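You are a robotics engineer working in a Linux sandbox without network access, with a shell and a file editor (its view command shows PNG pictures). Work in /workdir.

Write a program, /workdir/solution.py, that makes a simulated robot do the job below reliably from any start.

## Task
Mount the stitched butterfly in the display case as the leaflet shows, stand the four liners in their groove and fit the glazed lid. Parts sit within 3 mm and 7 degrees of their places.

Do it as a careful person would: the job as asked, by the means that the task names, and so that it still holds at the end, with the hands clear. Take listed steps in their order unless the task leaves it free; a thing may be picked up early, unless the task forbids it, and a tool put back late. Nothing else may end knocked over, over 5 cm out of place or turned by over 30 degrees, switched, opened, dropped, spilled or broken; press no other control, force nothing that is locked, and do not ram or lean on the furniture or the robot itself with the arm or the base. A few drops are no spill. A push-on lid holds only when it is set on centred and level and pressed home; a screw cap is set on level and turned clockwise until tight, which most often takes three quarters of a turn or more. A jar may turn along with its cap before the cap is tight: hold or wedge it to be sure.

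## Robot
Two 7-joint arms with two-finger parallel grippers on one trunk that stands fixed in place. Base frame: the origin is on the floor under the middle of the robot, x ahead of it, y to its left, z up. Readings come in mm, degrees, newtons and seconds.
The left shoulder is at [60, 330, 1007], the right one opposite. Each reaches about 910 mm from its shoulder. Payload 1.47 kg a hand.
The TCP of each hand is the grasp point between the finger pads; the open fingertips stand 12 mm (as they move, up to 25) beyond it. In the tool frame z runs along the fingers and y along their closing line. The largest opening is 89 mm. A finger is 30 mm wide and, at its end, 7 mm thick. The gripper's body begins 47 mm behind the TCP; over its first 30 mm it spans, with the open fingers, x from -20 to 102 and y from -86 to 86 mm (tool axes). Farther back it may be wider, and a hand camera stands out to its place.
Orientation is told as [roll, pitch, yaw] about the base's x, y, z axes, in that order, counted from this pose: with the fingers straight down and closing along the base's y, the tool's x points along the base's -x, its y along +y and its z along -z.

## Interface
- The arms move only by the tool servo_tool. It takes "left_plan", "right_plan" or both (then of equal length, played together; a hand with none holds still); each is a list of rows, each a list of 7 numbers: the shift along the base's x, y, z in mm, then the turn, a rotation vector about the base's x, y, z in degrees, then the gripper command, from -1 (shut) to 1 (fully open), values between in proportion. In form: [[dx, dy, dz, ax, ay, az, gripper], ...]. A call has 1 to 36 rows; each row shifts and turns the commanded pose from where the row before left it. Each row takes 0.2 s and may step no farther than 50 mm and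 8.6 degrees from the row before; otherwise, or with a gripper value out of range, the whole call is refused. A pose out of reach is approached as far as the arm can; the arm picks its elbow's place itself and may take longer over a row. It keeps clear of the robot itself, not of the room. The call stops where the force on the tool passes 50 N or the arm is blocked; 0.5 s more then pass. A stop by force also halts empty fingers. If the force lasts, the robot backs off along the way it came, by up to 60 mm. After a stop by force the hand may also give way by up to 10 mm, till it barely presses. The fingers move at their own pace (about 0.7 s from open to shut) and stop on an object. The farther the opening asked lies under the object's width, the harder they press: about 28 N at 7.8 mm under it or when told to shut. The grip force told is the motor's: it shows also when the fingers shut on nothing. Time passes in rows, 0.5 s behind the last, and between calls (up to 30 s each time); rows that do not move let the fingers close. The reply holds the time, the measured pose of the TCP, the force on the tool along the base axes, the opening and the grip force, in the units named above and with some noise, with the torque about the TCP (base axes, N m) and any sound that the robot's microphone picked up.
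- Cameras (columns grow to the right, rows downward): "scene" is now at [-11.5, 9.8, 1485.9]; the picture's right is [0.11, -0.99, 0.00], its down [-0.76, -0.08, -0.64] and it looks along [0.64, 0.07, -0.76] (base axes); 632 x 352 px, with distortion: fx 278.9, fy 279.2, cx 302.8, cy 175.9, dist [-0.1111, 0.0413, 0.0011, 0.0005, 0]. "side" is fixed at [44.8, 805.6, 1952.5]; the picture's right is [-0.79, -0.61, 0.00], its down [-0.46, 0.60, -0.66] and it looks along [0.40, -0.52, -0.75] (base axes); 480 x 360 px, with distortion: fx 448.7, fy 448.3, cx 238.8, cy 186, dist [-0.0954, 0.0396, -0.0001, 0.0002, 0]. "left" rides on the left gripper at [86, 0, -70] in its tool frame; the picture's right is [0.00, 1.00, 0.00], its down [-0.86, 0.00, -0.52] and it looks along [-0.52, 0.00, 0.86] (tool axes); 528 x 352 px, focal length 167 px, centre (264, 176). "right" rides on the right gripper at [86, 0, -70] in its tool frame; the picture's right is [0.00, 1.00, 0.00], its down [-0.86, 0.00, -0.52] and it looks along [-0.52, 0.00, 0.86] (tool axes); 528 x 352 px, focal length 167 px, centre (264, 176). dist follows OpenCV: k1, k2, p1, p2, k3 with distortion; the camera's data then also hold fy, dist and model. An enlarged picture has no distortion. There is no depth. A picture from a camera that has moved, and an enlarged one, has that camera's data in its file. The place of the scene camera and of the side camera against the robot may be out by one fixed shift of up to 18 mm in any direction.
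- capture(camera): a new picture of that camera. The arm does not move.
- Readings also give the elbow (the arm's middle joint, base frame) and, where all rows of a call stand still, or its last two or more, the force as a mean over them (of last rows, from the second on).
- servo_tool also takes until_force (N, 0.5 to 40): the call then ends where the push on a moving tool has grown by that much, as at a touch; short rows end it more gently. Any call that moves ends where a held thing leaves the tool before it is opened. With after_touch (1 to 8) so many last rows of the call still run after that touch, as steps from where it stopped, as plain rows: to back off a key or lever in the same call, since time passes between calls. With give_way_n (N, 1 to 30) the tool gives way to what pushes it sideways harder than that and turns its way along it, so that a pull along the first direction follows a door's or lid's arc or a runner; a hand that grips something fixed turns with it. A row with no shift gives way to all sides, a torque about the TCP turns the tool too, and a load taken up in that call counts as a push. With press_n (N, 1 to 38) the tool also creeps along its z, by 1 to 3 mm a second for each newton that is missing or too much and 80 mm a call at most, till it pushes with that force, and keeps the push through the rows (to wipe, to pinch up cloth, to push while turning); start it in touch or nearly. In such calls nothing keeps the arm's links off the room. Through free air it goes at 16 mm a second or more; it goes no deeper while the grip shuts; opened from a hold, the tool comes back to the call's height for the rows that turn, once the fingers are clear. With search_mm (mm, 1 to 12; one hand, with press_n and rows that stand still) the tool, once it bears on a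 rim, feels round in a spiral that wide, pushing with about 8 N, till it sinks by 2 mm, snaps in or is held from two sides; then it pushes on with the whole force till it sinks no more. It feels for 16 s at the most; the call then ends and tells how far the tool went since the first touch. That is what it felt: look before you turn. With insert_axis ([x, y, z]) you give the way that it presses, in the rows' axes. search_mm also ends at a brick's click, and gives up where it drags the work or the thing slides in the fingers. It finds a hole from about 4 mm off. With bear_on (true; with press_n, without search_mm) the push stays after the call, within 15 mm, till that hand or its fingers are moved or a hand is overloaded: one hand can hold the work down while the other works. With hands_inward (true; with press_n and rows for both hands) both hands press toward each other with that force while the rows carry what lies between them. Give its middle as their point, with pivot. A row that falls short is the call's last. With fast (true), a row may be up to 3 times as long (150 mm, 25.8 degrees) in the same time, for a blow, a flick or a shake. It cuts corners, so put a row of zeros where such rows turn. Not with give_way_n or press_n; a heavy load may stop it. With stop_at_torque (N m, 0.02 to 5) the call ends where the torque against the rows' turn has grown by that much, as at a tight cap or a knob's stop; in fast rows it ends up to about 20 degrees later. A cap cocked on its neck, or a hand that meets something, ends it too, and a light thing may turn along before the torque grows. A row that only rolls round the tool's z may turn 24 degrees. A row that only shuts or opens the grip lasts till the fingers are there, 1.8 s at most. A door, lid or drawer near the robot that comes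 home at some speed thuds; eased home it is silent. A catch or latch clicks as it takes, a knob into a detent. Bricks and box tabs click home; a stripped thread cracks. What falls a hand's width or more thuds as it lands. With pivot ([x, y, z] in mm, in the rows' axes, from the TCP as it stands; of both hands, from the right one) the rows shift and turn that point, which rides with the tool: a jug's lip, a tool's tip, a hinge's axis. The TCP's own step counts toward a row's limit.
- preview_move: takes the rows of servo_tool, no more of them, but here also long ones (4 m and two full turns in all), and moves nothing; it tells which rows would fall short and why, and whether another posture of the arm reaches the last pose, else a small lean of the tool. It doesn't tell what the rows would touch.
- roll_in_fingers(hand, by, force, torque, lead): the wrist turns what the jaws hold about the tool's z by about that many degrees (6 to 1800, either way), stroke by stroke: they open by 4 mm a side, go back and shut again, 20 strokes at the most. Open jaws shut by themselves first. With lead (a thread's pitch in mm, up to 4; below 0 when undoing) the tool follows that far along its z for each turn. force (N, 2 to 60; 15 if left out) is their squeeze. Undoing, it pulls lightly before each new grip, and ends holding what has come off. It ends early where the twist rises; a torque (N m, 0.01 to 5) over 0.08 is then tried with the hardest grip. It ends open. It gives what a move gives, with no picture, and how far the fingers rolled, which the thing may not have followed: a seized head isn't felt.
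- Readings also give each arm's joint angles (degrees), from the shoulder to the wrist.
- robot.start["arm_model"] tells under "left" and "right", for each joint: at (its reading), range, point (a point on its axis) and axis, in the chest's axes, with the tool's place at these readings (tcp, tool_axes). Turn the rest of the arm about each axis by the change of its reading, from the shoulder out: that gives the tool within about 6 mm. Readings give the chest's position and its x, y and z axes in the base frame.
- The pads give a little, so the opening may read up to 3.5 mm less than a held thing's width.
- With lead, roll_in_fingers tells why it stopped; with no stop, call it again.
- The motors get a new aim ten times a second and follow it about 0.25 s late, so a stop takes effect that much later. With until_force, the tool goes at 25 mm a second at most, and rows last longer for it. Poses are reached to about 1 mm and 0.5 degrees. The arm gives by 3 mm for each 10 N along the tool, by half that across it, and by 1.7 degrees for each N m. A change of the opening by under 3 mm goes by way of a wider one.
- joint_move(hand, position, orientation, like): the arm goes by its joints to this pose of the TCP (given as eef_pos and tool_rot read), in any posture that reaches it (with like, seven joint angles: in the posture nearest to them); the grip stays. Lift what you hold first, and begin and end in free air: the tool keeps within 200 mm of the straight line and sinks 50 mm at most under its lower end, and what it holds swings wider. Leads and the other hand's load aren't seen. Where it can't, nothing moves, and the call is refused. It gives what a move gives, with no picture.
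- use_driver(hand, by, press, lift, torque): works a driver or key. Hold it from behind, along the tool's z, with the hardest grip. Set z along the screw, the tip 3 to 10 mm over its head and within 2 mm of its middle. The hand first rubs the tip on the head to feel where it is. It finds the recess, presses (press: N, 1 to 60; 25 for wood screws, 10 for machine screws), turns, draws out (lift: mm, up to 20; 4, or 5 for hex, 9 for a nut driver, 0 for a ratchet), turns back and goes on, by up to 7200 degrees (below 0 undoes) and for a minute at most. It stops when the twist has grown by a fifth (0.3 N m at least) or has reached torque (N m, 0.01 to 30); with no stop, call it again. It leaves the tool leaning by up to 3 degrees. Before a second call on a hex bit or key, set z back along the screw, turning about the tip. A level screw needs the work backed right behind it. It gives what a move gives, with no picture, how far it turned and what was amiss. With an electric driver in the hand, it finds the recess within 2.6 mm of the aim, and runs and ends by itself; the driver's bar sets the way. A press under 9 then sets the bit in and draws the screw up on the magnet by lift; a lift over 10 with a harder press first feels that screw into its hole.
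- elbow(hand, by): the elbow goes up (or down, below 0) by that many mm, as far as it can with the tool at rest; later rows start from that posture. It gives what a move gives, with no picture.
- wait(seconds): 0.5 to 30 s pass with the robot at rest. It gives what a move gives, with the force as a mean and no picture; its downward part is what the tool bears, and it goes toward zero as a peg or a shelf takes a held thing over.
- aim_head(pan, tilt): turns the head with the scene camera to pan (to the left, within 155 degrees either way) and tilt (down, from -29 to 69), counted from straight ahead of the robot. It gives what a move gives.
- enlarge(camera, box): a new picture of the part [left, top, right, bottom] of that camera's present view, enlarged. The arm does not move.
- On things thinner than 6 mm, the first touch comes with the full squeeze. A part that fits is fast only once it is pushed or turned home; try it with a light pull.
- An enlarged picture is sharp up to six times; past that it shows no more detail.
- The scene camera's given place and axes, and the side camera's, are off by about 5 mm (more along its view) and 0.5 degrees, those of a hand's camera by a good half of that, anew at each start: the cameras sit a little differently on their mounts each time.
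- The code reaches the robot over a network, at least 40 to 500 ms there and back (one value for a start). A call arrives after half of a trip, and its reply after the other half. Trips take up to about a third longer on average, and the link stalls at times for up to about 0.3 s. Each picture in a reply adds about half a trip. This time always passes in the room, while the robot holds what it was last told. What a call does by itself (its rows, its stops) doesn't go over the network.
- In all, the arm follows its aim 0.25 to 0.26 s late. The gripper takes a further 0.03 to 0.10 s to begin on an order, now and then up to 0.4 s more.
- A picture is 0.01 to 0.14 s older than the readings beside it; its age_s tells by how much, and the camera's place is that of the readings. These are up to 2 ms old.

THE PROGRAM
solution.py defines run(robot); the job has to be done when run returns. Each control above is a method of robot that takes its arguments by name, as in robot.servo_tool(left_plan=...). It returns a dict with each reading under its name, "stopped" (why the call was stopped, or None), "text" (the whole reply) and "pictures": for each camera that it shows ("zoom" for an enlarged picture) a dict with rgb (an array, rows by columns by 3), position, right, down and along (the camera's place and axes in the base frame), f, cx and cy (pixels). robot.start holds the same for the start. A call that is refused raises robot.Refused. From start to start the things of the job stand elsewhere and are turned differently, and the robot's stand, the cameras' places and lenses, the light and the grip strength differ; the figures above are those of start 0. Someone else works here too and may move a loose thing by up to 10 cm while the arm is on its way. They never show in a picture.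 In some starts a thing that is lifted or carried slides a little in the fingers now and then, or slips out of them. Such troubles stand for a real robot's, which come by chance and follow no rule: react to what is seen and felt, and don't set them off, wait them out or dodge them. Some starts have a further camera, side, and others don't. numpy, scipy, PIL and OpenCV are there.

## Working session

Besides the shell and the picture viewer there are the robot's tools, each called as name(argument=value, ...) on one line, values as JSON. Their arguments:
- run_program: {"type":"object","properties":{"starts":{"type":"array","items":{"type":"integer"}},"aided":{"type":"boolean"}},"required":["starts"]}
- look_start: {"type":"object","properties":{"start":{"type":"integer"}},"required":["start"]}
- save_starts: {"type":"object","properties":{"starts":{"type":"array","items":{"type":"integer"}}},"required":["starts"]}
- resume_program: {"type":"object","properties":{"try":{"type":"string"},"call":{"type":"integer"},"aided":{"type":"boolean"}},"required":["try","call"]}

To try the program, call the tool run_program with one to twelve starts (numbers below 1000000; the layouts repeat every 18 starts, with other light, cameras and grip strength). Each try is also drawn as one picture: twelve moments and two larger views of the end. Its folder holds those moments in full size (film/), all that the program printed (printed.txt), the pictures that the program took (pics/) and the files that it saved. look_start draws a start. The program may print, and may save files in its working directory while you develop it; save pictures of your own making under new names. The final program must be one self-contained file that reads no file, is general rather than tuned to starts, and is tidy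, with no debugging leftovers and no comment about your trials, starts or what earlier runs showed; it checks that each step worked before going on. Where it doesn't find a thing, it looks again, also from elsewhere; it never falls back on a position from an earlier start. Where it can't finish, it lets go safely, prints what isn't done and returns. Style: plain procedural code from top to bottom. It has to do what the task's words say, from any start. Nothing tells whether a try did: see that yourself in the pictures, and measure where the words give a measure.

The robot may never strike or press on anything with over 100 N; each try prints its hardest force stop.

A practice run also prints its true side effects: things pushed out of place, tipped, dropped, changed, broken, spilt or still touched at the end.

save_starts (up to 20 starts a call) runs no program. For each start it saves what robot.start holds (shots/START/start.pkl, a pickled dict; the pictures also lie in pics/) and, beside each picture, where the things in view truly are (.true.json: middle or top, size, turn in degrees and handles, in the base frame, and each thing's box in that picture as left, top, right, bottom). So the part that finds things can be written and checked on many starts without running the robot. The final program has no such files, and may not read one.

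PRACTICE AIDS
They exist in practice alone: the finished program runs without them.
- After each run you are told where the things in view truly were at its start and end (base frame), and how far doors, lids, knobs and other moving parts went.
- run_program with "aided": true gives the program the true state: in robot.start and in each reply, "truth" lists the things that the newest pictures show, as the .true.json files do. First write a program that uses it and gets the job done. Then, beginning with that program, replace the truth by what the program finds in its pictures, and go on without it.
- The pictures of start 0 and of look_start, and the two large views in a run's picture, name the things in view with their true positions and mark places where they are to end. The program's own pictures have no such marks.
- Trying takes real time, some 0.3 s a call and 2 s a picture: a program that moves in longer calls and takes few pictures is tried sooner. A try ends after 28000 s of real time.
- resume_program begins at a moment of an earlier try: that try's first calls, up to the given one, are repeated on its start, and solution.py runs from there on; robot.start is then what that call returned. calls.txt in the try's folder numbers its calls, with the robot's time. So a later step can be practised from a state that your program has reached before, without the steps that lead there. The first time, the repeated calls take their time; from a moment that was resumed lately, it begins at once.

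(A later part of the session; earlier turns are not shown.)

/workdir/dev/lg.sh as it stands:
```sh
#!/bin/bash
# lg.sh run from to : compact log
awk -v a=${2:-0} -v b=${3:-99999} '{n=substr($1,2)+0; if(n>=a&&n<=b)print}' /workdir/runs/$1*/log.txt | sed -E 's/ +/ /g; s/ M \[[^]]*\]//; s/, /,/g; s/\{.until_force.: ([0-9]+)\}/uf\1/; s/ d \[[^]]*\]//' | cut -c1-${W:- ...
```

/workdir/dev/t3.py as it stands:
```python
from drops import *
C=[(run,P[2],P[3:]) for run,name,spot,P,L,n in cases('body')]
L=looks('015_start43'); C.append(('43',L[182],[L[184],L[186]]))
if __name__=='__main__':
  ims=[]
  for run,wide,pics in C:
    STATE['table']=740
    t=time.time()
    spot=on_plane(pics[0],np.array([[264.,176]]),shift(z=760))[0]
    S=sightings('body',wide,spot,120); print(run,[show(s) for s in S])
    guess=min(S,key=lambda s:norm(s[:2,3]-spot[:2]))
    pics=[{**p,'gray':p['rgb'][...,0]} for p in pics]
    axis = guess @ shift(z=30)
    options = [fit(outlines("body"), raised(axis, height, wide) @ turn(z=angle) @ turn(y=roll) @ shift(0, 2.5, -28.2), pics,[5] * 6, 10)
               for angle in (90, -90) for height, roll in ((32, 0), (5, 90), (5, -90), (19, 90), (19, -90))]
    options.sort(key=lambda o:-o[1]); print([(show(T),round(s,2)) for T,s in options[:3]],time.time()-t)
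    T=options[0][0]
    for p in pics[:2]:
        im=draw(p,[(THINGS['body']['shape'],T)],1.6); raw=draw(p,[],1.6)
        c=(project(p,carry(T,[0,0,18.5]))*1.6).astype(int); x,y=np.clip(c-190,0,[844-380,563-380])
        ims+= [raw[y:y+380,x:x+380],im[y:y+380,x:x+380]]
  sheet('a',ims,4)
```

```bash
cd /workdir/src; cat 6_job.py; cd ../dev; ls; cat build.py; cat ed.py; cat trace.txt
```

```text
# ---------------------------------------------------------------- handling

def holding(tips, width):
    """The hand's pose whose fingertips lie at this pose when they hold something so wide."""
    return tips @ shift(z=finger_length(width))


def easiest(hands, grips, poses):
    """Of these hands and grips, each also turned half round, the pair that suits all of a thing's poses best."""
    options = [(hand, grip @ turn(z=angle)) for hand in hands for grip in grips for angle in (0, 180)]
    return min(options, key=lambda option: sum(strain(option[0], pose @ option[1]) for pose in poses))


def take_hold(name, hand, grip, width, top):
    """Closes the hand on a thing of this height after a last look at it. Tells whether it holds it."""
    pose = STATE["at"][name]
    over = top + 9 - carry(grip, [0, 0, -finger_length(width)])[2]
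    make_ready(hand)
    if not travel(hand, shift(z=over) @ pose @ grip, width + 13):
        park(hand)
        return False
    pose = follow(name, pose, [look_at(hand, name, pose)], FLAT, 6)
    if pose is None:
        return False
    STATE["at"][name] = pose
    settle(hand, shift(z=over - 4) @ pose @ grip, [[0, 0, -25]], 1.2)
    if move(hand, [pose @ grip], step=4, until_force=5):
        set_fingers(hand, width - 9)
        if abs(opening(hand) - width + 0.7) < 2.5:
            return True
        set_fingers(hand, width + 10)
    rise(hand, 30)
    return False


def feel(hand, spot, force, within):
    """Lowers the shut fingers onto a spot, given as a pose. Gives how much higher they met something, or None."""
    goal = holding(spot, 0)
    travel(hand, shift(z=within + 2) @ goal, 0, clear=goal[2, 3] + within + 2 - STATE["table"])
    if move(hand, [shift(z=-within - force / 2) @ goal], step=2, until_force=force):
        return None
    return hand_pose(hand)[2, 3] + 0.3 - goal[2, 3]


def measure_table():
    """Learns the table's height by touching the lid."""
    for _ in range(3):
        lid = find_large("lid", "right", np.array([STATE["edge"] + 150, -350]))
        hand, spot = easiest(["right"], [shift(0, side * 75.5, THINGS["lid"]["top"]) for side in (-1, 1)], [lid])
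        higher = feel(hand, lid @ spot, 4, 12)
        rise(hand, 40)
        if higher is not None and abs(higher) < 10:
            STATE["table"] = lid[2, 3] + higher
            return
    raise Unfinished("the lid isn't to be felt")


def near(pose, goal, within):
    return norm(pose[:2, 3] - goal[:2, 3]) < within and abs(wrapped(heading(pose) - heading(goal), 180)) < within / 2


def slide(name, hands, grips, width, top, way):
    """Drags a thing along the table through these poses, and looks whether it got there."""
    for _ in range(5):
        pose = STATE["at"][name]
        if near(pose, way[-1], 10):
            return
        goals = [goal @ turn(z=180 * round((heading(pose) - heading(goal)) / 180)) for goal in way]
        hand, grip = easiest(hands, grips, [pose, goals[-1]])
        if take_hold(name, hand, grip, width, top):
            pose = STATE["at"][name]
            held = inv(hand_pose(hand)) @ pose
            move(hand, [upright(goal, pose[2, 3]) @ inv(held) for goal in goals], step=5, until_force=15)
            STATE["at"][name] = pose = upright(hand_pose(hand) @ held, pose[2, 3])
            set_fingers(hand, width + 8)
            rise(hand, 45)
            pose = follow(name, pose, [look_at(hand, name, pose)], FLAT, 6)
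            if pose is not None:
                STATE["at"][name] = pose
                continue
        find_large(name, hand, STATE["at"][name][:3, 3])
    raise Unfinished("the " + name + " can't be slid")


def wall_grips(height, angles):
    """Grips on the walls of the case or the lid; the angle 0 stands for the front wall."""
    return [holding(turn(z=angle) @ shift(along, -90 if angle % 180 else -75, height) @ turn(z=90), 10)
            for angle in angles for along in (-50, 0, 50)]


def work_place(case, block):
    """A place for the case, nearer to the robot, where the hands reach all of it."""
    place = shift(-45, min(0, block[1, 3] - case[1, 3]) - 8) @ case
    while place[0, 3] > STATE["edge"] + 98 and min(
            spare_reach(thing["hand"], holding(place @ thing["seat"] @ thing["grip"], thing["width"]))
            for thing in THINGS.values() if "seat" in thing) < 40:
        place = shift(-5) @ place
    return place


def fetch_case(hands):
    place = STATE["place"]
    slide("case", hands, wall_grips(22, [0]), 10, WALL, [shift(STATE["at"]["case"][0, 3] - place[0, 3] - 10) @ place, place])


def make_room():
    """Slides the lid and the liner block to the right and draws the case forward."""
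    survey()
    measure_table()
    calibrate("right", "lid")
    case = find_large("case", "right", np.array([STATE["edge"] + 280, 0]))
    block = find_large("block", "right", carry(case, [0, -170, 0]))
    lid = STATE["at"]["lid"]
    STATE["home"], STATE["place"] = {"case": case, "block": block}, work_place(case, block)
    nearer = min(0, corners("case", case)[:, 0].min() - corners("block", block)[:, 0].max() - 14)
    aside = shift(nearer, corners("case", STATE["place"])[:, 1].min() - corners("block", block)[:, 1].max() - 25) @ block
    gap = corners("block", aside)[:, 1].min() - corners("lid", lid)[:, 1].max()
    slide("lid", ["right"], wall_grips(19, (0, 90, 180, 270)), 9, 28,
          [shift(min(0, STATE["edge"] + 125 - lid[0, 3]), min(0, gap - 30)) @ lid])
    slide("block", ["right"], [holding(shift(0, -18, 30) @ turn(z=90), 6)], 6, 42, [shift(nearer) @ block, aside])
    fetch_case(["right"])
    calibrate("left", "case")
    calibrate_head()


def grasps(name, hand):
    return opening(hand) > 0.6 * THINGS[name]["width"]


def watch(name, hand, pose, spread):
    """Looks at a thing at the case, and at the case, and notes where they are. Tells whether both were seen."""
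    case = STATE["at"]["case"]
    head = [look("scene", carry(case, ring(135) + [0, 0, 30]))] if name == "lid" else []
    if spread == "liner":
        pose = follow_liner(name, pose, look_at(hand, name, pose))
    elif spread:
        pose = follow(name, pose, [look_at(hand, name, pose)] + head, spread, 2.5 if name in LINERS else 10)
    if pose is None:
        return False
    STATE["at"][name] = pose
    case = follow("case", case, without([look_at(hand, "case", case)] + head, solids(name, pose)), FLAT, 6)
    if case is None:
        return False
    STATE["at"]["case"] = case
    return True


def hover(name, hand, held, spot):
    """Brings the held thing over a spot in the case. Gives its pose in the hand's frame, or None if it or the case is lost."""
    for _ in range(4):
        travel(hand, shift(z=8) @ STATE["at"]["case"] @ spot @ inv(held), clear=56 - held[2, 3], step=30)
        spread = [6] * 6 if THINGS[name]["kind"] in ("wing", "lid") else None
        if not grasps(name, hand) or not watch(name, hand, hand_pose(hand) @ held, spread):
            return None
        held = inv(hand_pose(hand)) @ STATE["at"][name]
        if np.abs(offset(shift(z=8) @ STATE["at"]["case"] @ spot, STATE["at"][name])).max() < 3.5:
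            return held
    return None


def gauge(name, hand, held, spot):
    """Stands the held thing on a level spot in the case, which shows how it sits in the fingers."""
    held = hover(name, hand, held, spot)
    if held is None:
        return None
    settle(hand, shift(z=8) @ STATE["at"]["case"] @ spot @ inv(held), [held[:3, 3]], 1)
    if rise(hand, -20, 2, until_force=8) or not grasps(name, hand):
        return None
    pose = upright(hand_pose(hand) @ held, STATE["table"] + spot[2, 3])
    if not watch(name, hand, pose, "liner" if name in LINERS else None):
        return None
    held = inv(hand_pose(hand)) @ STATE["at"][name]
    rise(hand, THINGS[name]["rim"] - spot[2, 3] + 3)
    return held


def insert(name, hand, held):
    """Lowers the held thing into its seat. Tells whether it went in."""
    thing = THINGS[name]
    seat, short = thing["seat"], 3 if name == "body" else 0
    inward = -np.sign(np.r_[seat[:2, 3], 0]) * (name in LINERS)
    entry = shift(*1.5 * inward) @ upright(seat, thing["rim"])
    for attempt in range(4):
        if name in LINERS:
            held = gauge(name, hand, held, shift(*-8.25 * inward) @ upright(seat, WALL))
        elif name == "body":
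            held = gauge(name, hand, held, shift(0, -13, PAD))
        else:
            held = hover(name, hand, held, entry)
        if held is None:
            return False
        case = STATE["at"]["case"]
        settle(hand, shift(z=2) @ case @ entry @ inv(held), carry(held, thing["foot"]), 0.4 if thing["hand"] == "left" else 0.6)
        if name not in LINERS or (rise(hand, PAD + 4 - thing["rim"], 2, until_force=5) and move(
                hand, [case @ shift(*-0.7 * inward) @ upright(seat, PAD + 3) @ inv(held)], step=1)):
            floor = (case @ seat @ inv(held))[2, 3]
            rise(hand, floor + 1.5 * short - 4 - hand_pose(hand)[2, 3], 1.5, until_force=20)
            if hand_pose(hand)[2, 3] > floor + short + 2.5 and name not in LINERS:
                move(hand, [], rest=5, press_n=12, search_mm=2 + attempt)
            if hand_pose(hand)[2, 3] < floor + short + 2.5:
                return True
        rise(hand, (case @ entry @ inv(held))[2, 3] + 8 - hand_pose(hand)[2, 3])
    return False


def press_home(name, hand):
    """Presses on a thing's top with shut fingers. Tells whether the top is at the right height."""
    thing, heights = THINGS[name], []
    for x, y in ((0, 75.5), (-90.5, 0), (90.5, 0), (0, -75.5)) if name == "lid" else ((0, 0),):
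        spot = upright(hand_pose(hand))
        spot[:3, 3] = carry(STATE["at"]["case"] @ thing["seat"], [x, y, thing["top"]])
        heights.append(feel(hand, spot, 15, 9))
    rise(hand, 35)
    return all(higher is not None and abs(higher) < 2 for higher in heights)


def is_seated(name, hand):
    """Looks whether a thing that was let go sits in its place."""
    thing = THINGS[name]
    spread = {"liner": [3, 2, 0, 0, 0, 2], "body": [3, 3, 0, 0, 3, 3]}.get(thing["kind"], [3] * 6)
    if not watch(name, hand, STATE["at"]["case"] @ thing["seat"], spread):
        return False
    error = offset(STATE["at"]["case"] @ thing["seat"], STATE["at"][name])
    return norm(error[:3]) < 2.5 and norm(error[3:]) < 5


def mount(names):
    """Puts one of these things into its place in the case."""
    for _ in range(5):
        name = find(names)
        thing = THINGS[name]
        hand, grip = easiest([thing["hand"]], [holding(thing["grip"], thing["width"])],
                             [STATE["at"][name], STATE["at"]["case"] @ thing["seat"]])
        if not take_hold(name, hand, grip, thing["width"], thing["top"]):
            continue
        held = shift(z=(inv(hand_pose(hand)) @ STATE["at"][name] @ grip)[2, 3]) @ inv(grip)
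        if name == "body":
            held[1, 3] = (inv(hand_pose(hand)) @ STATE["at"][name])[1, 3]
        rise(hand, 14, 3)
        went = insert(name, hand, held)
        grasped = grasps(name, hand)
        set_fingers(hand, thing["width"] + 5)
        rise(hand, 35, 7)
        if went:
            if name in ("body", "lid") or name in LINERS or not is_seated(name, hand):
                press_home(name, hand)
                is_seated(name, hand)
            STATE["mounted"].append(name)
            return name
        if grasped:
            raise Unfinished("the " + name + " doesn't go in")
    raise Unfinished("the " + names[0] + " doesn't go in")


def push(name, hand, tips, goal):
    """Pushes a thing along the table with two spread fingers, whose tips touch it at this pose in its frame."""
    pose, grip = STATE["at"][name], holding(tips, 70)
    make_ready(hand)
    travel(hand, pose @ grip @ shift(0, -8, 65), 70)
    if move(hand, [pose @ grip @ shift(0, -8, 0)], step=5, until_force=8):
        move(hand, [pose @ grip, upright(goal, pose[2, 3]) @ grip], step=5, until_force=20)
        STATE["at"][name] = upright(hand_pose(hand) @ inv(grip), pose[2, 3])
    move(hand, [hand_pose(hand) @ shift(0, -8, 0), hand_pose(hand) @ shift(0, -8, 65)], step=15)


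def put_back():
    home = STATE["home"]
    push("case", "right", shift(0, -80 - 16, 6), home["case"])
    find_large("block", "right", STATE["at"]["block"][:3, 3])
    push("block", "right", shift(95 + 16, 0, 4) @ turn(z=90), home["block"])
    find_large("block", "right", STATE["at"]["block"][:3, 3])
    park("right")


def begin(robot):
    STATE.update(robot=robot, read=dict(robot.start), table=740.0, calibrated=[], at={}, mounted=[], stitches={},
                 mount={camera: np.zeros(6) for camera in ("left", "right", "scene")}, width={hand: 89 for hand in SIDE})
    STATE["whole"] = {hand: read_picture(robot.start["pictures"][hand], hand) for hand in SIDE}
    STATE["wrist"] = {hand: inv(hand_pose(hand)) @ STATE["whole"][hand]["given"] for hand in SIDE}
    order("aim_head", pan=0, tilt=50)
    STATE["whole"]["scene"] = read_picture(order("capture", camera="scene")["pictures"]["scene"], "scene")


def run(robot):
    begin(robot)
    try:
        make_room()
        job()
    except Unfinished as reason:
        print("Not done:", reason)


def job():
    for group in ("hind wing", "hind wing", "fore wing", "fore wing", "body", "far liner", "near liner", "left liner",
                  "right liner", "lid"):
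        names = [name for name in THINGS if group in name and name not in STATE["mounted"]]
        if names:
            mount(names)
    put_back()
E0.pkl
E1.pkl
E2.pkl
E3.pkl
base.py
build.py
cal006.npy
debug.py
drops.py
e1.py
e2.py
e3.py
e4.py
ed.py
edge_strength.txt
layouts.pkl
lg.sh
lib.py
lq.sh
mont.py
mount006.npy
t1.py
t10.py
t11.py
t12.py
t13.py
t14.py
t2.py
t20.py
t21.py
t22.py
t3.py
t30.py
t31.py
t32.py
t33.py
t4.py
t5.py
t6.py
t7.py
t8.py
t9.py
tools.py
trace.txt
v1.py
v2.py
wings.pkl
import sys, glob, pickle, base64, zlib
src=''.join(open(f).read() for f in sorted(glob.glob('/workdir/src/[0-9]_*.py')))
if len(sys.argv)>1 and sys.argv[1]=='final':
    open('/workdir/solution.py','w').write(src); sys.exit()
res='';n=0;code=''
if len(sys.argv)>2 and sys.argv[1]=='exp': code=open(sys.argv[2]).read()
elif len(sys.argv)>2:   # build.py run call [code]
    n=int(sys.argv[2]); st=pickle.load(open(glob.glob(f'/workdir/runs/{sys.argv[1]}*/state{n:03d}.pkl')[0],'rb'))
    for w in st['whole'].values(): w['shape']=w['gray'].shape; w.pop('rgb',None); w.pop('gray')
    for s in st['stitches'].values(): s['looks']=s['looks']
    res=base64.b85encode(zlib.compress(pickle.dumps(st))).decode(); code=open(sys.argv[3]).read() if len(sys.argv)>3 else 'job()'
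tr=open('/workdir/dev/trace.txt').read().split()
open('/workdir/solution.py','w').write(src+f'\n_RESUME={res!r}\n_RESUME_N={n}\n_RESUME_CODE={code!r}\n_TRACE={tr!r}\n'+open('/workdir/dev/debug.py').read())
def sub(f,a,b,c=1):
    f='/workdir/src/'+f if '/' not in f else f
    s=open(f).read(); assert a in s,(f,a); open(f,'w').write(s.replace(a,b,c))
make_room find_large slide take_hold calibrate calibrate_head mount find_part identify_body identify_wing hover gauge insert press_home is_seated put_back push feel measure_table
```

```bash
cd /workdir/dev; cat debug.py; echo ------; cat lib.py; echo -----; cat lq.sh; echo ----; cat drops.py; echo; cat e2.py
```

```text
# ======== debug add-on (not part of the final program)
import pickle as _pk, time as _tm, traceback as _tb
np.set_printoptions(precision=2, suppress=True, linewidth=200)
_D = {"n": 0, "k": 0, "depth": 0}
_log = open("log.txt", "w")
def LOG(*a): print(f"[{_D['n']}]" + " " * _D["depth"], *a, file=_log, flush=True)
def SH(T): return "None" if T is None else f"({T[0,3]:.1f},{T[1,3]:.1f},{T[2,3]:.1f}|{heading(T):.1f},{lean(T):.1f})"
def _fmt(v):
    if isinstance(v, np.ndarray) and v.shape == (4, 4): return SH(v)
    if isinstance(v, (tuple, list)): return "[" + ",".join(_fmt(x) for x in v[:3]) + "]"
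    if isinstance(v, dict): return "pic"
    if isinstance(v, np.ndarray) and v.size > 6: return "arr"
    if isinstance(v, (float, np.floating)): return f"{v:.2f}"
    return str(v)[:60]
_order = order
def order(control, **a):
    _D["n"] += 1
    r = _order(control, **a)
    if control == "servo_tool":
        h = "left" if "left_plan" in a else "right"; rows = np.array(a[h + "_plan"])
        extra = [l for l in r["text"].split("\n") if any(w in l.lower() for w in ("sound", "click", "thud", "short", "search", "felt", "stop", "slid", "left the"))]
        LOG("  .", h[0], len(rows), rows[:, :3].sum(0).round(1), f"g{(rows[-1,6]+1)*44.5:.0f}", {k: v for k, v in a.items() if "plan" not in k} or "", SH(hand_pose(h)), "F", r[h + "_wrist_force"], "M", r[h + "_moment"], "w", r[h + "_width"], r[h + "_gripper_force"], "J", [int(j) for j in r[h + "_joint angles"]], *[e.replace("the force on the tool changed by as much as was asked; the commanded pose now lies on the row's line, as far along as the tool got", "TOUCH")[:260] for e in extra])
    elif control not in ("enlarge",): LOG("  .", control, r.get("stopped") or "", STATE["read"].get(a.get("hand", "") + "_joint angles", ""), SH(hand_pose(a["hand"])) if "hand" in a else "", "t", STATE["read"]["time_s"])
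    if "truth" in r and control == "enlarge":
        ch = []
        for t in r["truth"]:
            if "centre" in t and "yaw" in t:
                key = (t["name"], tuple(t["centre"]), t["yaw"], t["tilt"])
                if key not in _D.setdefault("seen", set()): _D["seen"].add(key); ch.append(f"{t['name']}{[int(x) for x in t['centre']]}y{t['yaw']:.0f}t{t['tilt']}")
        if ch: LOG("  T", *ch)
    return r
_look = look
def look(camera, points):
    p = _look(camera, points); p["n"] = _D["n"]; p["camera"] = camera
    _pk.dump({k: v for k, v in p.items() if k not in ("rgb", "gray")}, open(f"look{_D['n']:03d}.pkl", "wb")); return p
def _overlay(tag, shape, pose, pics):
    ims = []
    for p in pics[:2]:
        im = np.ascontiguousarray(p["rgb"].astype(np.uint8)[:, :, ::-1])
        for ss, col in ((p["blockers"], (255, 0, 255)), ([carry(pose, s) for s in shape], (0, 255, 0))):
            for s in ss: cv2.polylines(im, [(np.clip(hull(p, s)[1], -3000, 3000) * 16).astype(np.int32)], True, col, 1, cv2.LINE_AA, 4)
        ims.append(im)
    _D["k"] += 1
    cv2.imwrite(f"ov{_D['n']:03d}_{_D['k']:03d}_{tag}.jpg", np.hstack([np.pad(i, ((0, max(j.shape[0] for j in ims) - i.shape[0]), (0, 0), (0, 0))) for i in ims]), [cv2.IMWRITE_JPEG_QUALITY, 88])
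_fit = fit
def fit(outs, pose, pics, spread, reach):
    out = _fit(outs, pose, pics, spread, reach); shape = [s for o in outs for s in o[0]]
    tag = next((n.replace(" ", "") for n, t in THINGS.items() if t["shape"] is outs[0][0]), "")
    if tag:
        LOG("  fit", tag, [p.get("n") for p in pics], SH(out[0]), "d", offset(pose, out[0]), f"share {out[1]:.2f}")
        if reach > 1 and (out[1] > 0.5 or reach < 10): _overlay(tag, shape, out[0], pics)
    return out
def _trace(name):
    f = globals()[name]
    def g(*a, **k):
        LOG(">", name, *[_fmt(x) for x in a]); _D["depth"] += 1
        if name in _CHECK: _pk.dump({k2: v for k2, v in STATE.items() if k2 not in ("robot", "read", "survey")}, open(f"state{_D['n']:03d}.pkl", "wb"))
        try: r = f(*a, **k)
        finally: _D["depth"] -= 1
        if r is not None or name in ("hover", "gauge", "follow_wing", "surface", "read_wing"): LOG("<", name, _fmt(r), offset(np.eye(4), r) if name in ("hover", "gauge") and r is not None else offset(STATE["at"]["case"] @ THINGS[a[0]]["seat"], STATE["at"][a[0]]) if name == "is_seated" else "")
        if name == "sight_in": LOG(STATE["mount"][a[0]], SH(STATE["at"][a[1]]))
        return r
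    globals()[name] = g
_CHECK = ("mount", "put_back", "make_room")
for _n in _TRACE:
    if _n in globals(): _trace(_n)
_run = run
def run(robot):
    t0 = _tm.time()
    try:
        if _RESUME:
            import base64, zlib
            STATE.update(_pk.loads(zlib.decompress(base64.b85decode(_RESUME))), robot=robot, read=dict(robot.start))
            for c, w in STATE["whole"].items(): w["gray"] = np.zeros(w.pop("shape"))
            _D["n"] = _RESUME_N
            order("servo_tool", left_plan=[[0] * 6 + [float(np.clip(STATE["width"]["left"] / 44.5 - 1, -1, 1))]])
            exec(_RESUME_CODE, globals())
        elif _RESUME_CODE: begin(robot); exec(_RESUME_CODE, globals())
        else: _run(robot)
    except Exception:
        LOG(_tb.format_exc()); print(_tb.format_exc()[-300:])
    print("calls", _D["n"], "real", int(_tm.time() - t0), "sim", STATE["read"].get("time_s"), "mounted", len(STATE["mounted"]))
------
import glob, pickle, os, sys
for _f in sorted(glob.glob('/workdir/src/[0-9]_*.py')): exec(compile(open(_f).read(),_f,'exec'))
np.set_printoptions(precision=2,suppress=True,linewidth=160)
STATE['mount']={k:np.zeros(6) for k in('left','right','scene')}
def lp(path,cam='left'):
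    d=pickle.load(open('/workdir/runs/'+path+'.pkl','rb')); p=read_picture(d,cam); p['r']=d.get('r'); p['raw']=d['rgb']; return p
def draw(pic,items,scale=1.5,marks=None):
    im=cv2.resize(np.ascontiguousarray(pic.get('raw',pic['rgb']).astype(np.uint8)[:,:,::-1]),None,fx=scale,fy=scale,interpolation=cv2.INTER_CUBIC)
    for shape,pose in items:
        for s in shape:
            _,c,_=hull(pic,carry(pose,s)); cv2.polylines(im,[(((c+.5)*scale-.5)*16).astype(np.int32)],True,(0,255,0),1,cv2.LINE_AA,4)
    for m in marks or []:
        for p in m['found']: cv2.circle(im,tuple((((p+.5)*scale-.5)).round().astype(int)),1,(0,0,255),-1)
    return im
def sheet(name,ims,cols,maxw=1600):
    H=max(i.shape[0] for i in ims); W=max(i.shape[1] for i in ims); rows=-(-len(ims)//cols)
    m=np.zeros((H*rows,W*cols,3),np.uint8)
    for k,im in enumerate(ims):
        if im.ndim==2: im=np.dstack([im]*3)
        m[k//cols*H:k//cols*H+im.shape[0],k%cols*W:k%cols*W+im.shape[1]]=im
    if m.shape[1]>maxw: s=maxw/m.shape[1]; m=cv2.resize(m,None,fx=s,fy=s,interpolation=cv2.INTER_AREA)
    cv2.imwrite('/workdir/pics/'+name+'.png',m)
def show(T): return f"({T[0,3]:.2f},{T[1,3]:.2f},{T[2,3]:.2f}) yaw {heading(T):.2f} lean {lean(T):.2f}"
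def u8(v): return np.nan_to_num(v).clip(0,255).astype(np.uint8)[:,:,::-1].copy()
def handpose(r,h):
    T=shift(*r[h+'_eef_pos']); T[:3,:3]=Rotation.from_euler('xyz',r[h+'_tool_rot'],degrees=True).as_matrix(); return T@turn(z=90)
def gridded(pic,T,half,step,every=5,crop=None):
    v=u8(plan_view(pic,T,plan_grid(half,step))); n=round(half/step); o=v.copy()
    for t in range(-int(half//every)*every,int(half)+1,every):
        k=int(round(n+t/step)); c=(0,0,255) if t==0 else (0,200,0); cv2.line(o,(k,0),(k,2*n),c,1); cv2.line(o,(0,k),(2*n,k),c,1)
    return cv2.addWeighted(v,.6,o,.4,0)
def fit_shape(make,g,gs,views,reaches,tone=-1,verbose=True):
    """views: list of [pose,pics,spread]"""
    g=np.array(g,float); n=len(g)
    for reach in reaches:
        S=make(g); V=np.vstack(S); D=np.stack([(np.vstack(make(g+e*1e-3))-V)/1e-3 for e in np.eye(n)],-1)
        starts=np.cumsum([0]+[len(s) for s in S])
        def dP(P):
            out=[]
            for q in P:
                best=None
                for s0,s in zip(starts,S):
                    a=s[:,None];b=s[None];d=b-a;t=((q-a)*d).sum(-1)/((d*d).sum(-1)+1e-9);e=norm(a+d*t[...,None]-q,axis=-1)+(t<0)+(t>1)
                    i,j=np.unravel_index(e.argmin(),e.shape)
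                    if best is None or e[i,j]<best[0]: best=(e[i,j],D[s0+i]*(1-t[i,j])+D[s0+j]*t[i,j])
                out.append(best[1])
            return np.array(out).reshape(-1,3,n)
        M=[[(m,dP(m['points']),p) for p in ps for m in [edge_marks(S,T,p,reach,tone)]] for T,ps,_ in views]
        def mis(v): return np.concatenate([edge_misfit({**m,'points':m['points']+j@v[:n]},nudged(views[k][0],v[n+6*k:n+6*k+6]),p) for k in range(len(views)) for m,j,p in M[k]])
        v=solve(mis,np.r_[gs,np.concatenate([w[2] for w in views])],reach/6); g=g+v[:n]
        for k,w in enumerate(views): w[0]=nudged(w[0],v[n+6*k:n+6*k+6])
        if verbose: print(reach,g,np.median(abs(mis(v))).round(3))
    return g
def fingers(hand,w):
    tip=np.interp(w,[0,22,44,62,89],[24.6,25,23.8,20.8,12])
    return [carry(hand,s) for side in(-1,1) for s in(box((side*w/2,side*(w/2+6.5)),(-16,16),(-tip,40-tip)),box((side*w/2,side*(w/2+13)),(-9,9),(7-tip,45-tip)),
        np.vstack([box((side*w/2,side*(w/2+16)),(-10,10),(40-tip,)),box((side*(w/2+5),side*(w/3+58)),(-10,10),(70-tip,))]))]
def block_own(p,h):
    p['blockers']=fingers(handpose(p['r'],h),p['r'][h+'_width']); return p
import json
def lh(path,cam='left'):
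    d=json.load(open(path[:-4]+'.json')); d['rgb']=cv2.imread(path)[:,:,::-1].copy(); p=read_picture(d,cam); p['raw']=d['rgb']; return p
def zooms(run): return sorted(glob.glob(f'/workdir/runs/{run}/pics/*zoom*.png'))
def looks(run):
    """call number -> picture, as the program had it"""
    out={}
    for f,z in zip(sorted(glob.glob(f'/workdir/runs/{run}*/look*.pkl'),key=lambda s:int(s.split('look')[-1][:-4])),sorted(glob.glob(f'/workdir/runs/{run}*/pics/*zoom*.png'),key=lambda s:int(s.split('/')[-1].split('_')[0]))):
        d=pickle.load(open(f,'rb')); raw=cv2.imread(z)[:,:,::-1].copy(); rgb=cv2.GaussianBlur(raw.astype(np.float32),(0,0),0.6)
        out[d['n']]={**d,'raw':raw,'rgb':rgb,'gray':rgb.mean(2)}
    return out
def state(run,n): return pickle.load(open(glob.glob(f'/workdir/runs/{run}*/state{n:03d}.pkl')[0],'rb'))
def recal(L,mount):
    for p in L.values(): p['pose']=nudged(p['given'],mount[p['camera']])
-----
#!/bin/bash
W=${W:-230} /workdir/dev/lg.sh $1 $2 $3 | sed -E 's/ J \[[^]]*\]//; s/stopped in row [0-9]+ \((left|right) hand\): //' | grep -v "fit .*share 0.[0-4]"
----
from lib import *
import re, time
def cases(kind,runs=('016_start1','016_start3','016_start5','016_start8')):
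    for run in runs:
        txt=open(f'/workdir/runs/{run}/log.txt').read(); L=looks(run)
        for m in re.finditer(r'\[(\d+)\] DROP ([a-z ]+) [\d.]+ \[([^]]*)\]',txt):
            n,name=int(m[1]),m[2]
            if kind in name:
                ks=[k for k in L if k>n][:6]; STATE['table']=740; STATE['edge']=350
                yield run,name,np.array(m[3].split(),float),[L[k] for k in ks],L,n

make_room()
rng = np.random.default_rng(int(abs(STATE["home"]["case"][0, 3] * 7)))
def snap():
    survey()
    look("scene", carry(STATE["at"]["case"], box((-330, 330), (-130, 130), (0, 40))))
def drop(names, frac):
    name = find(names); thing = THINGS[name]
    hand, grip = easiest([thing["hand"]], [holding(thing["grip"], thing["width"])], [STATE["at"][name], STATE["at"]["case"] @ thing["seat"]])
    if not take_hold(name, hand, grip, thing["width"], thing["top"]): return
    rise(hand, 14, 3)
    a = hand_pose(hand); a[2, 3] = STATE["table"] + 48 + grip[2, 3]
    b = STATE["at"]["case"] @ thing["seat"] @ grip; b[2, 3] = a[2, 3]
    move(hand, [a], step=15)
    rows = rows_between(hand, a, b, 15); k = int(frac * len(rows))
    g = lambda w: float(np.clip(w / 44.5 - 1, -1, 1))
    order("servo_tool", **{hand + "_plan": [[*map(float, r), g(thing["width"] + (14 if i >= k else -9))] for i, r in enumerate(rows[:k + 4])][:36]})
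    STATE["width"][hand] = thing["width"] + 14
    spot = a[:3, 3] + (b[:3, 3] - a[:3, 3]) * (k + 1) / len(rows); spot[2] = STATE["table"] + 20
    LOG("DROP", name, round(frac, 2), spot)
    snap()
    r = 130 if name in LINERS or name == "lid" else 80
    look_down(hand, spot, 190, 300, 0)
    look_down(hand, spot, r, 220, -30, 20, 0); look_down(hand, spot, r, 220, 70, 4, 0); look_down(hand, spot + [0, 0, 0], r, 220, 70, 4, 70 * -SIDE[hand])
snap()
todo = [([n], None) for n in LINERS] + [(["lid"], None), (["body"], None), (["left hind wing", "right hind wing"], None), (["left fore wing", "right fore wing"], None)]
for names, _ in todo:
    try: drop(names, rng.uniform(0.05, 0.75))
    except Unfinished as e: LOG("UNF", e)
```

```bash
cd /workdir/dev; cat t1.py; echo ------; cat t4.py; echo -----; cat t5.py; echo ----; cat t6.py; ls /workdir/runs; nproc
```

```text
from drops import *
import itertools
def rays(pic, pixels):
    return np.concatenate([(pixels - pic["centre"]) / pic["f"], np.ones_like(pixels[..., :1])], -1) @ pic["pose"][:3, :3].T

def sample(values, pixels):
    return map_coordinates(values, pixels.T[::-1], order=1).T

def straight_edges(first, second):
    """The ends of long straight edges just over the table that two pictures may have in common."""
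    lines = [cv2.createLineSegmentDetector(quant=1).detect(np.uint8(pic["gray"]))[0].reshape(-1, 2, 2) for pic in (first, second)]
    ones, twos = [rays(pic, ends[norm(ends[:, 0] - ends[:, 1], axis=1) > 55]) for pic, ends in zip((first, second), lines)]
    start, base = first["pose"][:3, 3], second["pose"][:3, 3] - first["pose"][:3, 3]
    for one, two in itertools.product(ones, twos):
        here = start + one * (base @ np.cross(*two) / (one @ np.cross(*two)))[:, None]
        there = start + base - two * (base @ np.cross(*one) / (two @ np.cross(*one)))[:, None]
        ends = np.vstack([here, there])
        ends = ends[np.argsort(ends @ (here[1] - here[0]))]
        if np.abs(ends[:, 2] - STATE["table"] - 38).max() < 42 and norm(ends[3] - ends[0]) < norm(here[1] - here[0]) + norm(there[1] - there[0]) - 20:
            yield ends[[0, 3]]

def likeness(name, poses, pic):
    """How much a picture looks like a liner at each of these poses: edges along its outline, plain and pale within."""
    half = THINGS[name]["length"] / 2
    lines = np.array([np.linspace([-0.9 * half, y, z], [0.9 * half, y, z], 9) for y, z in ((-3, 1), (3, 1), (-3, 36), (3, 36), (0, 9), (0, 18), (0, 28))]
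                     + [np.linspace([x, y, 4], [x, y, 33], 9) for x in (-half, half) for y in (-3, 3)])
    pixels = project(pic, np.einsum("nij,lkj->nlki", poses[:, :3, :3], lines) + poses[:, None, None, :3, 3])
    along = pixels[:, :, -1:] - pixels[:, :, :1]
    across = along[..., ::-1] * [1, -1] / norm(along, axis=-1, keepdims=True)
    steps = np.minimum(contrast(pic, pixels, 2 * across, 0) / 14, 1).mean(2)
    sides = np.take_along_axis(steps, np.argsort((pixels[:, :4, 4] * across[:, :1, 0]).sum(2))[:, [0, 3]], 1)
    return (sides.sum(1) + (steps[:, 7:9].max(1) + steps[:, 9:].max(1)) / 2) / 3 * sample(pic["pale"], pixels[:, 4:7]).mean((1, 2))

def liner_guesses(name, pics):
    out = []
    for pair in itertools.combinations(pics, 2):
        for first, last in straight_edges(*pair):
            x, y, z = last - first
            spare = (THINGS[name]["length"] - norm(last - first)) / 2
            if spare < -3: continue
            edge = shift(*(first + last) / 2) @ turn(z=np.degrees(np.arctan2(y, x))) @ turn(y=-np.degrees(np.arctan2(z, np.hypot(x, y))))
            poses = np.concatenate([edge @ shift(slide) @ ROLLS for slide in (-spare, 0, spare)])
            poses = poses[(poses @ [0, 0, 18.5, 1])[:, 2] > STATE["table"]]
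            if len(poses):
                shares = np.mean([likeness(name, poses, pic) for pic in pics], 0)
                out.append((shares.max(), poses[shares.argmax()]))
    return sorted(out, key=lambda o: -o[0])
ROLLS=np.array([turn(x=roll) @ shift(0, y, -36) for roll in range(0, 360, 10) for y in (-3, 3)])
def prep(p):
    white=np.median(p["rgb"][p["gray"] >= np.percentile(p["gray"], 65)],0)
    r,g,b=np.moveaxis(p['rgb']/white,2,0); w=(r-b)/(r+b+.05)
    return {**p,'gray':p['rgb'][...,2],'pale':np.clip(np.minimum((g-0.33)/0.1,(0.27-abs(w))/0.05),0,1)}
if __name__=='__main__':
  ims=[];ms=[]
  for run,name,spot,P,L,n in list(cases('liner')):
    t=time.time()
    pics=[prep(p) for p in P[3:]]
    G=liner_guesses(name,pics); keep=[]
    for s,T in G:
        c=carry(T,[0,0,18.5])
        if all(norm(c-carry(K,[0,0,18.5]))>6 for _,K in keep): keep.append((s,T))
        if len(keep)>3: break
    print(run,name,len(G),round(time.time()-t,1))
    for s,T in keep:
        if T[2,2]<0: T=T@shift(z=37)@turn(x=180)
        l=THINGS[name]['length']
        face=[box((-l/2,l/2),[3*np.sign(T[2,1])],(1,36))] if lean(T)>50 else [THINGS[name]['strip']]
        A,sa=fit([(face,0,[])]+outlines(name),T,pics,[5]*6,2.5); B,sb=fit([(face,0,[])],T,pics,[5]*6,2.5)
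        print('   ',round(s,2),carry(A,[0,0,18.5]).round(1),round(lean(T)),'|',round(lean(A)),round(sa,2),'|',round(lean(B)),round(sb,2),carry(B,[0,0,18.5]).round(1), np.mean([likeness(name,A[None],p) for p in pics]).round(2))
    ms.append(np.uint8(255*pics[0]['pale']))
  sheet('a',ms,4)
------
from t3 import *
import lib
L2=looks('014_start22'); C.append(('22',L2[162],[L2[164],L2[166]]))
L2=looks('015_start43'); C.append(('43up',L2[166] if 166 in L2 else L2[167],[L2[k] for k in sorted(L2) if k>166][:3][-2:] if 166 not in L2 else [L2[k] for k in sorted(L2) if k>166][:2]))
def spindle(*stations):
    return np.vstack([ring(radius)[:, [0, 2, 1]] + [0, y, 29] for y, radius in stations])
THINGS['body']['shape']=[spindle((-30.1, 0.85), (-19.6, 4), (-4.3, 4.6), (0.6, 3.65)),
                       spindle((0.6, 3.65), (5.2, 4.95), (13, 4.8), (17.6, 2.8)),
                       spindle((17.6, 2.8), (21.2, 4.1), (25.2, 0.85)),
                       slab(8, 20, 8, 26), np.vstack([slab(5, 14, 1, 8), slab(3, 12, 0, 0)])]
S_=THINGS['body']['shape']
OUT=[(S_[:4],-1,S_[4:]),(S_[4:],0,S_[:4])]
ims=[]
for run,wide,pics in C:
    STATE['table']=740
    t=time.time()
    spot=on_plane(pics[0],np.array([[264.,176]]),shift(z=760))[0]
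    S=sightings('body',wide,spot,120)
    guess=min(S,key=lambda s:norm(s[:2,3]-spot[:2]))
    pics=[{**p,'gray':p['rgb'][...,0]} for p in pics]
    axis = guess @ shift(z=30)
    sp=[fit([(S_[:3],-1,[])], raised(axis, height, wide) @ turn(z=angle) @ shift(0, 2.5, -29), pics, [5,5,5,8,0,8], 10) for angle in (90,-90) for height in (6,20,34)]
    print(run,[round(s,2) for _,s in sp])
    T=max(sp,key=lambda o:o[1])[0]
    options=[fit(OUT,T@shift(z=29)@turn(y=roll)@shift(z=-29),pics,[2,2,2,3,8,3],2.5) for roll in range(-120,121,15)]
    print([round(float(s),2) for _,s in options])
    options.sort(key=lambda o:-o[1]); print([(show(T),round(float(s),2)) for T,s in options[:3]],time.time()-t)
    T=options[0][0]
    for p in pics[:2]:
        im=draw(p,[(THINGS['body']['shape'],T)],1.6)
        c=(project(p,carry(T,[0,0,18.5]))*1.6).astype(int); x,y=np.clip(c-190,0,[844-380,563-380])
        ims+= [im[y:y+380,x:x+380]]
sheet('a',ims,4)
-----
from t3 import *
L2=looks('014_start22'); C.append(('22',L2[162],[L2[164],L2[166]]))
def make(g):
    sz,cz,lo,pl,pw,tl=g[:6]; y=g[6:15]; r=g[15:24]
    sp=lambda *ks: np.vstack([ring(r[k])[:, [0, 2, 1]]*[1,1,sz] + [0, y[k], cz] for k in ks])
    return [sp(0,1,2,3),sp(3,4,5,6),sp(6,7,8),slab(pw,pl,lo,26),np.vstack([slab(5, tl, 1, lo), slab(3, tl-2, 0, 0)])]
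g=np.array([1.22,28.2,8,20,8,14,-30.1,-19.6,-4.3,.6,5.2,13,17.6,21.2,25.2,.85,4,4.6,3.65,4.95,4.8,2.8,4.1,.85])
def P(x,y,z,yaw,roll): return shift(x,y,z)@turn(z=yaw)@turn(y=roll)
T=[P(557.79,63.16,740.06,-88.7,28.6),P(498.06,-26.22,758.44,-88.35,88.9),P(539.76,186.22,749.18,-89.76,96.7),P(463.35,189.46,759.74,-61.2,92),P(503.7,196.2,745.7,-94.7,0)]
PP=[[{**p,'gray':p['rgb'][...,0]} for p in c[2]] for c in C]
gs=np.r_[.2,1,.5,.5,.5,.5,[1]*9,[.4]*9]
for reach in (1.5,1.5,1,1):
    S=make(g); V=np.vstack(S); D=np.stack([(np.vstack(make(g+e*1e-3))-V)/1e-3 for e in np.eye(len(g))],-1); st=np.cumsum([0]+[len(s) for s in S])
    def dP(Q):
        out=[]
        for q in Q:
            best=None
            for s0,s in zip(st,S):
                a=s[:,None];d=s[None]-a;t=((q-a)*d).sum(-1)/((d*d).sum(-1)+1e-9);e=norm(a+d*t[...,None]-q,axis=-1)+(t<0)+(t>1)
                i,j=np.unravel_index(e.argmin(),e.shape)
                if best is None or e[i,j]<best[0]: best=(e[i,j],D[s0+i]*(1-t[i,j])+D[s0+j]*t[i,j])
            out.append(best[1])
        return np.array(out).reshape(-1,3,len(g))
    M=[[(m,dP(m['points']),p) for p in ps for o in [(S[:4],-1,S[4:]),(S[4:],0,S[:4])] for m in [edge_marks(*o,t,p,reach)]] for t,ps in zip(T,PP)]
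    n=len(g)
    def mis(v): return np.concatenate([edge_misfit({**m,'points':m['points']+j@v[:n]},nudged(T[k],v[n+6*k:n+6*k+6]),p) for k in range(len(T)) for m,j,p in M[k]])
    v=solve(mis,np.r_[gs,[2]*6*len(T)],reach/5); g=g+v[:n]; T=[nudged(t,v[n+6*k:n+6*k+6]) for k,t in enumerate(T)]
    print(g,np.median(abs(mis(v))))
S=make(g); ims=[]
for t,ps in zip(T,PP):
    print(show(t),fit([(S[:4],-1,S[4:]),(S[4:],0,S[:4])],t,ps,[1]*6,1)[1],fit([(S,-1,[])],t,ps,[1]*6,1)[1])
    p=ps[0]; im=draw(p,[(S,t)],2.2); c=(project(p,carry(t,[0,0,18.5]))*2.2).astype(int); x,y=np.clip(c-250,0,[1161-500,774-500]); ims+=[im[y:y+500,x:x+500]]
sheet('a',ims[1:4],3)
----
from drops import *
STATE['stitches']={}
def follow_wing(name, pose, pic):
    known, thing = STATE["stitches"][name], THINGS[name]
    for region in (ring(45), thing["outline"]):
        seen = stitches(pic, pose @ shift(z=thing["top"]), region)
        ones, twos = pair_up(known, seen)
        if len(ones) < 15:
            return None
        places, pixels = known["places"][ones], seen["pixels"][twos]
        _, spin, place = cv2.solvePnP(places, (pixels - pic["centre"]) / pic["f"], np.eye(3), None, flags=cv2.SOLVEPNP_IPPE)
        face = pic["pose"] @ shift(*place.ravel()) @ turn(*np.degrees(spin.ravel()))
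        face = nudged(face, solve(lambda change: norm(place) / pic["f"] * (project(pic, carry(nudged(face, change), places)) - pixels).ravel(), [30] * 6, 0.2))
        pose = face @ shift(z=-thing["top"])
    follow_wing.n=len(ones)
    return pose
def match_wing(name, spot, pic):
    facing = shift(*spot - pic["pose"][:3, 3]) @ pic["pose"] @ turn(x=180)
    for slant, count in ((0, 1), (45, 4), (65, 7)):
        for angle in np.arange(count) * 180 / count:
            pose = follow_wing(name, facing @ turn(z=angle) @ turn(x=slant) @ shift(z=-THINGS[name]["top"]), pic)
            if pose is not None:
                return pose,slant
    return None,None
for run,name,spot,P,L,n in cases('wing'):
    txt=open(f'/workdir/runs/{run}/log.txt').read()
    m=[m for m in re.finditer(r'\[(\d+)\]\s+< identify_wing \[([a-z ]+),\(([^|]*)\|([^,]*),',txt) if int(m[1])<n][-1]
    k=int(m[1]); T=shift(*map(float,m[3].split(',')))@turn(z=float(m[4])); learn_wing(name,T,L[[j for j in L if j<k][-1]])
    print(run,name,[show(s) for s in sightings(name,P[2],spot,120)])
    for p in P[3:]:
        t=time.time(); S=sightings(name,p,spot,70)
        for g in S[:2]:
            T,sl=match_wing(name,carry(g,[0,0,26]),p)
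            print('    ',g[:2,3].round(),None if T is None else (carry(T,[0,0,THINGS[name]['top']/2]).round(1),round(lean(T),1),sl,follow_wing.n,round(np.degrees(np.arccos(T[:3,2]@(p['pose'][:3,3]-T[:3,3])/norm(p['pose'][:3,3]-T[:3,3]))))),round(time.time()-t,1))
002_start8
003_start17
004_start17
005_start17
006_start17
007_start17
008_start0
008_start20
008_start22
008_start24
008_start31
008_start33
008_start46
008_start59
009_start8
010_start1
010_start3
010_start5
010_start8
011_start1
011_start3
011_start5
011_start8
012_start1
012_start3
012_start5
012_start8
013_start1
013_start3
013_start5
013_start8
014_start20
014_start22
014_start24
014_start31
015_start38
015_start43
015_start45
015_start47
016_start1
016_start3
016_start5
016_start8
2
```

```bash
cd /workdir/dev; ./lq.sh 015_start47 215 230; ls ../runs/015_start47/ov22*; python3 -c "
import scipy; print(scipy.__version__)
import numpy as np, time
from scipy.optimize import nnls
a=np.random.rand(8,3)*30;b=np.random.rand(28,3)*30+[35,0,0]
def gap(first, second):
    spans = (first[:, None] - second).reshape(-1, 3)
    return nnls(np.vstack([spans.T, np.full(len(spans), 1e4)]), np.array([0, 0, 0, 1e4]))[1]
t=time.time()
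for i in range(1000): g=gap(a,b)
print(g,time.time()-t)"; ./lq.sh 015_start38 144 150; grep -h "left the\|slid" ../runs/015_start38/log.txt | cut -c1-400 | head
```

```text
[215] . r 7 [ 164.4 164.9 -103.2] g89 (523.1,-274.0,917.4|-89.8,18.0) F [0.3,0.2,-0.4] w 89.0 0.2
[216] fit block [216] (605.3,-275.2,740.0|-89.2,0.0) share 0.96
[216] < find_large (605.3,-275.2,740.0|-89.2,0.0) 
[216] > take_hold far liner right (0.0,0.0,52.7|90.0,0.0) 6 37
[217] . r 16 [ 136.2 -0.4 -102.2] g19 (659.4,-274.8,814.6|0.5,0.2) F [-0.7,0.8,0.3] w 19.1 0.0
[218] fit farliner [218] (660.3,-273.7,744.5|-89.0,0.0) share 0.88
[219] . r 3 [ 0.9 1.1 -3.4] g19 (661.0,-273.8,811.4|1.0,0.3) F [-0.2,-0.7,-0.1] w 19.1 0.2
[220] . r 5 [ -0.7 0.1 -14.2] g19 uf5 (660.5,-273.6,797.0|1.0,0.2) F [-0.3,-0.2,0.1] w 19.1 0.0
[221] . r 3 [0. 0. 0.] g0 (660.4,-273.6,797.1|1.0,0.2) F [-1.4,-0.1,0.4] w 5.9 27.1
[221] < take_hold True 
[222] . r 5 [ 0. 0. 14.] g0 (659.8,-274.1,811.7|1.0,0.2) F [-0.1,0.6,0.5] w 5.9 27.1
[222] > insert far liner right (0.0,0.0,-52.6|-90.0,0.0)
[222] > gauge far liner right (0.0,0.0,-52.6|-90.0,0.0) (0.0,75.0,32.0|0.0,0.0)
[222] > hover far liner right (0.0,0.0,-52.6|-90.0,0.0) (0.0,75.0,32.0|0.0,0.0)
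[223] . r 12 [ -9.5 215.6 20.9] g0 (650.7,-56.9,831.6|-0.0,0.3) F [1.0,0.7,0.1] w 5.9 27.4
[224] T long liner[651,-57,797]y-90t1 short liner[588,-277,763]y-90t0 short liner[552,-276,763]y-90t0
[224] fit case [224] (574.5,-57.9,740.0|-90.7,0.0) share 0.54
[224] < hover None 
[224] < gauge None 
[224] < insert False 
[225] . r 3 [0. 0. 0.] g11 (650.9,-56.9,831.4|-0.0,0.3) F [-0.6,0.1,-0.3] w 10.8 0.1
[226] . r 5 [ 0. 0. 35.] g11 (650.5,-57.9,867.9|-0.0,0.2) F [0.3,0.4,-0.2] w 10.8 0.1
../runs/015_start47/ov224_031_case.jpg
1.16.1
9.37843216426881 0.30029797554016113
[144] . l 4 [ -0.3 -0.2 -11. ] g51 uf5 (561.3,218.2,791.1|-139.4,0.4) F [-0.5,0.6,0.3] w 50.8 0.0
[145] . l 3 [0. 0. 0.] g28 (561.4,218.4,791.8|-139.4,0.5) F [0.2,0.6,-0.1] w 38.0 28.0
[145] < take_hold True 
[146] . l 5 [ 0. 0. 14.] g28 (560.8,218.3,806.5|-139.4,0.5) F [-0.4,-0.5,-0.4] w 38.0 27.8
[146] > insert right fore wing left (-1.9,2.0,-45.0|48.0,0.0)
[146] > hover right fore wing left (-1.9,2.0,-45.0|48.0,0.0) (38.1,22.6,14.0|0.0,0.0)
[147] . l 17 [ 5. -350.6 0.6] g28 (564.2,-25.2,840.9|-139.4,0.3) F [-0.1,-1.5,0.4] w 28.6 0.0 the held thing left the tool; the commanded pose is now the measured one
[148] T fore wing[558,113,765]y-84t40
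[148] < hover None 
[148] < insert False 
[149] . l 3 [0. 0. 0.] g42 (565.2,-22.4,841.8|-139.2,0.4) F [-1.2,-0.9,-0.2] w 42.6 0.2
[150] . l 5 [ 0. 0. 35.] g42 (565.7,-22.3,875.9|-139.2,0.4) F [-0.1,-0.1,1.0] w 42.6 0.0
[22]  > slide lid [right] [(-50.0,-75.0,43.8|90.0,0.0),(0.0,-75.0,43.8|90.0,0.0),(50.0,-75.0,43.8|90.0,0.0)] 9 28 [(525.0,-534.0,740.1|-93.1,0.0)]
[31]  > slide block [right] [(0.0,-18.0,54.7|90.0,0.0)] 6 42 [(507.8,-84.4,740.1|-90.1,0.0),(507.8,-309.8,740.1|-90.1,0.0)]
[41]  > slide case [right] [(-50.0,-75.0,46.8|90.0,0.0),(0.0,-75.0,46.8|90.0,0.0),(50.0,-75.0,46.8|90.0,0.0)] 10 32 [(665.1,-92.4,740.1|-91.5,0.0),(545.1,-92.4,740.1|-91.5,0.0)]
[147]      . l 17 [   5.  -350.6    0.6] g28  (564.2,-25.2,840.9|-139.4,0.3) F [-0.1, -1.5, 0.4] M [0.13, -0.06, 0.01] w 28.6 0.0 J [37, 35, -2, 88, 1, 55, -15] stopped in row 12 (left hand): the held thing left the tool; the commanded pose is now the measured one
```

View /workdir/runs/015_start47/ov224_031_case.jpg

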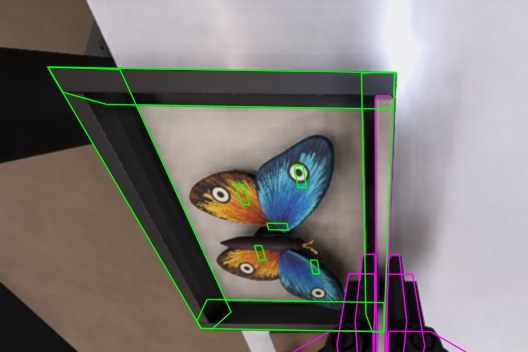

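```bash
cd /workdir/dev; grep -h "fit case" ../runs/015_start45/log.txt ../runs/015_start47/log.txt | awk '{print $1,$NF}' | tr '\n' ' '
```

```text
[20] 0.98 [20] 0.77 [44] 0.97 [51] 0.93 [63] 0.98 [63] 1.00 [63] 0.93 [63] 0.95 [66] 0.99 [81] 0.93 [89] 0.98 [104] 0.78 [110] 0.91 [125] 0.99 [136] 1.00 [151] 0.85 [158] 0.89 [172] 0.91 [174] 0.89 [189] 0.92 [201] 0.84 [205] 0.86 [222] 0.87 [232] 0.97 [236] 0.96 [250] 0.95 [261] 0.75 [265] 0.84 [277] 0.85 [287] 0.98 [290] 0.95 [302] 0.95 [314] 0.91 [330] 0.89 [20] 0.98 [20] 0.78 [43] 0.90 [51] 0.88 [62] 0.49 [62] 0.96 [62] 0.95 [62] 0.85 [64] 0.96 [72] 0.95 [72] 0.98 [72] 0.96 [72] 0.84 [75] 0.97 [90] 0.97 [93] 0.92 [104] 0.98 [119] 0.89 [128] 0.91 [143] 0.72 [146] 0.85 [158] 0.85 [173] 0.76 [179] 0.74 [193] 0.95 [196] 0.88 [212] 0.98 [224] 0.54 
```

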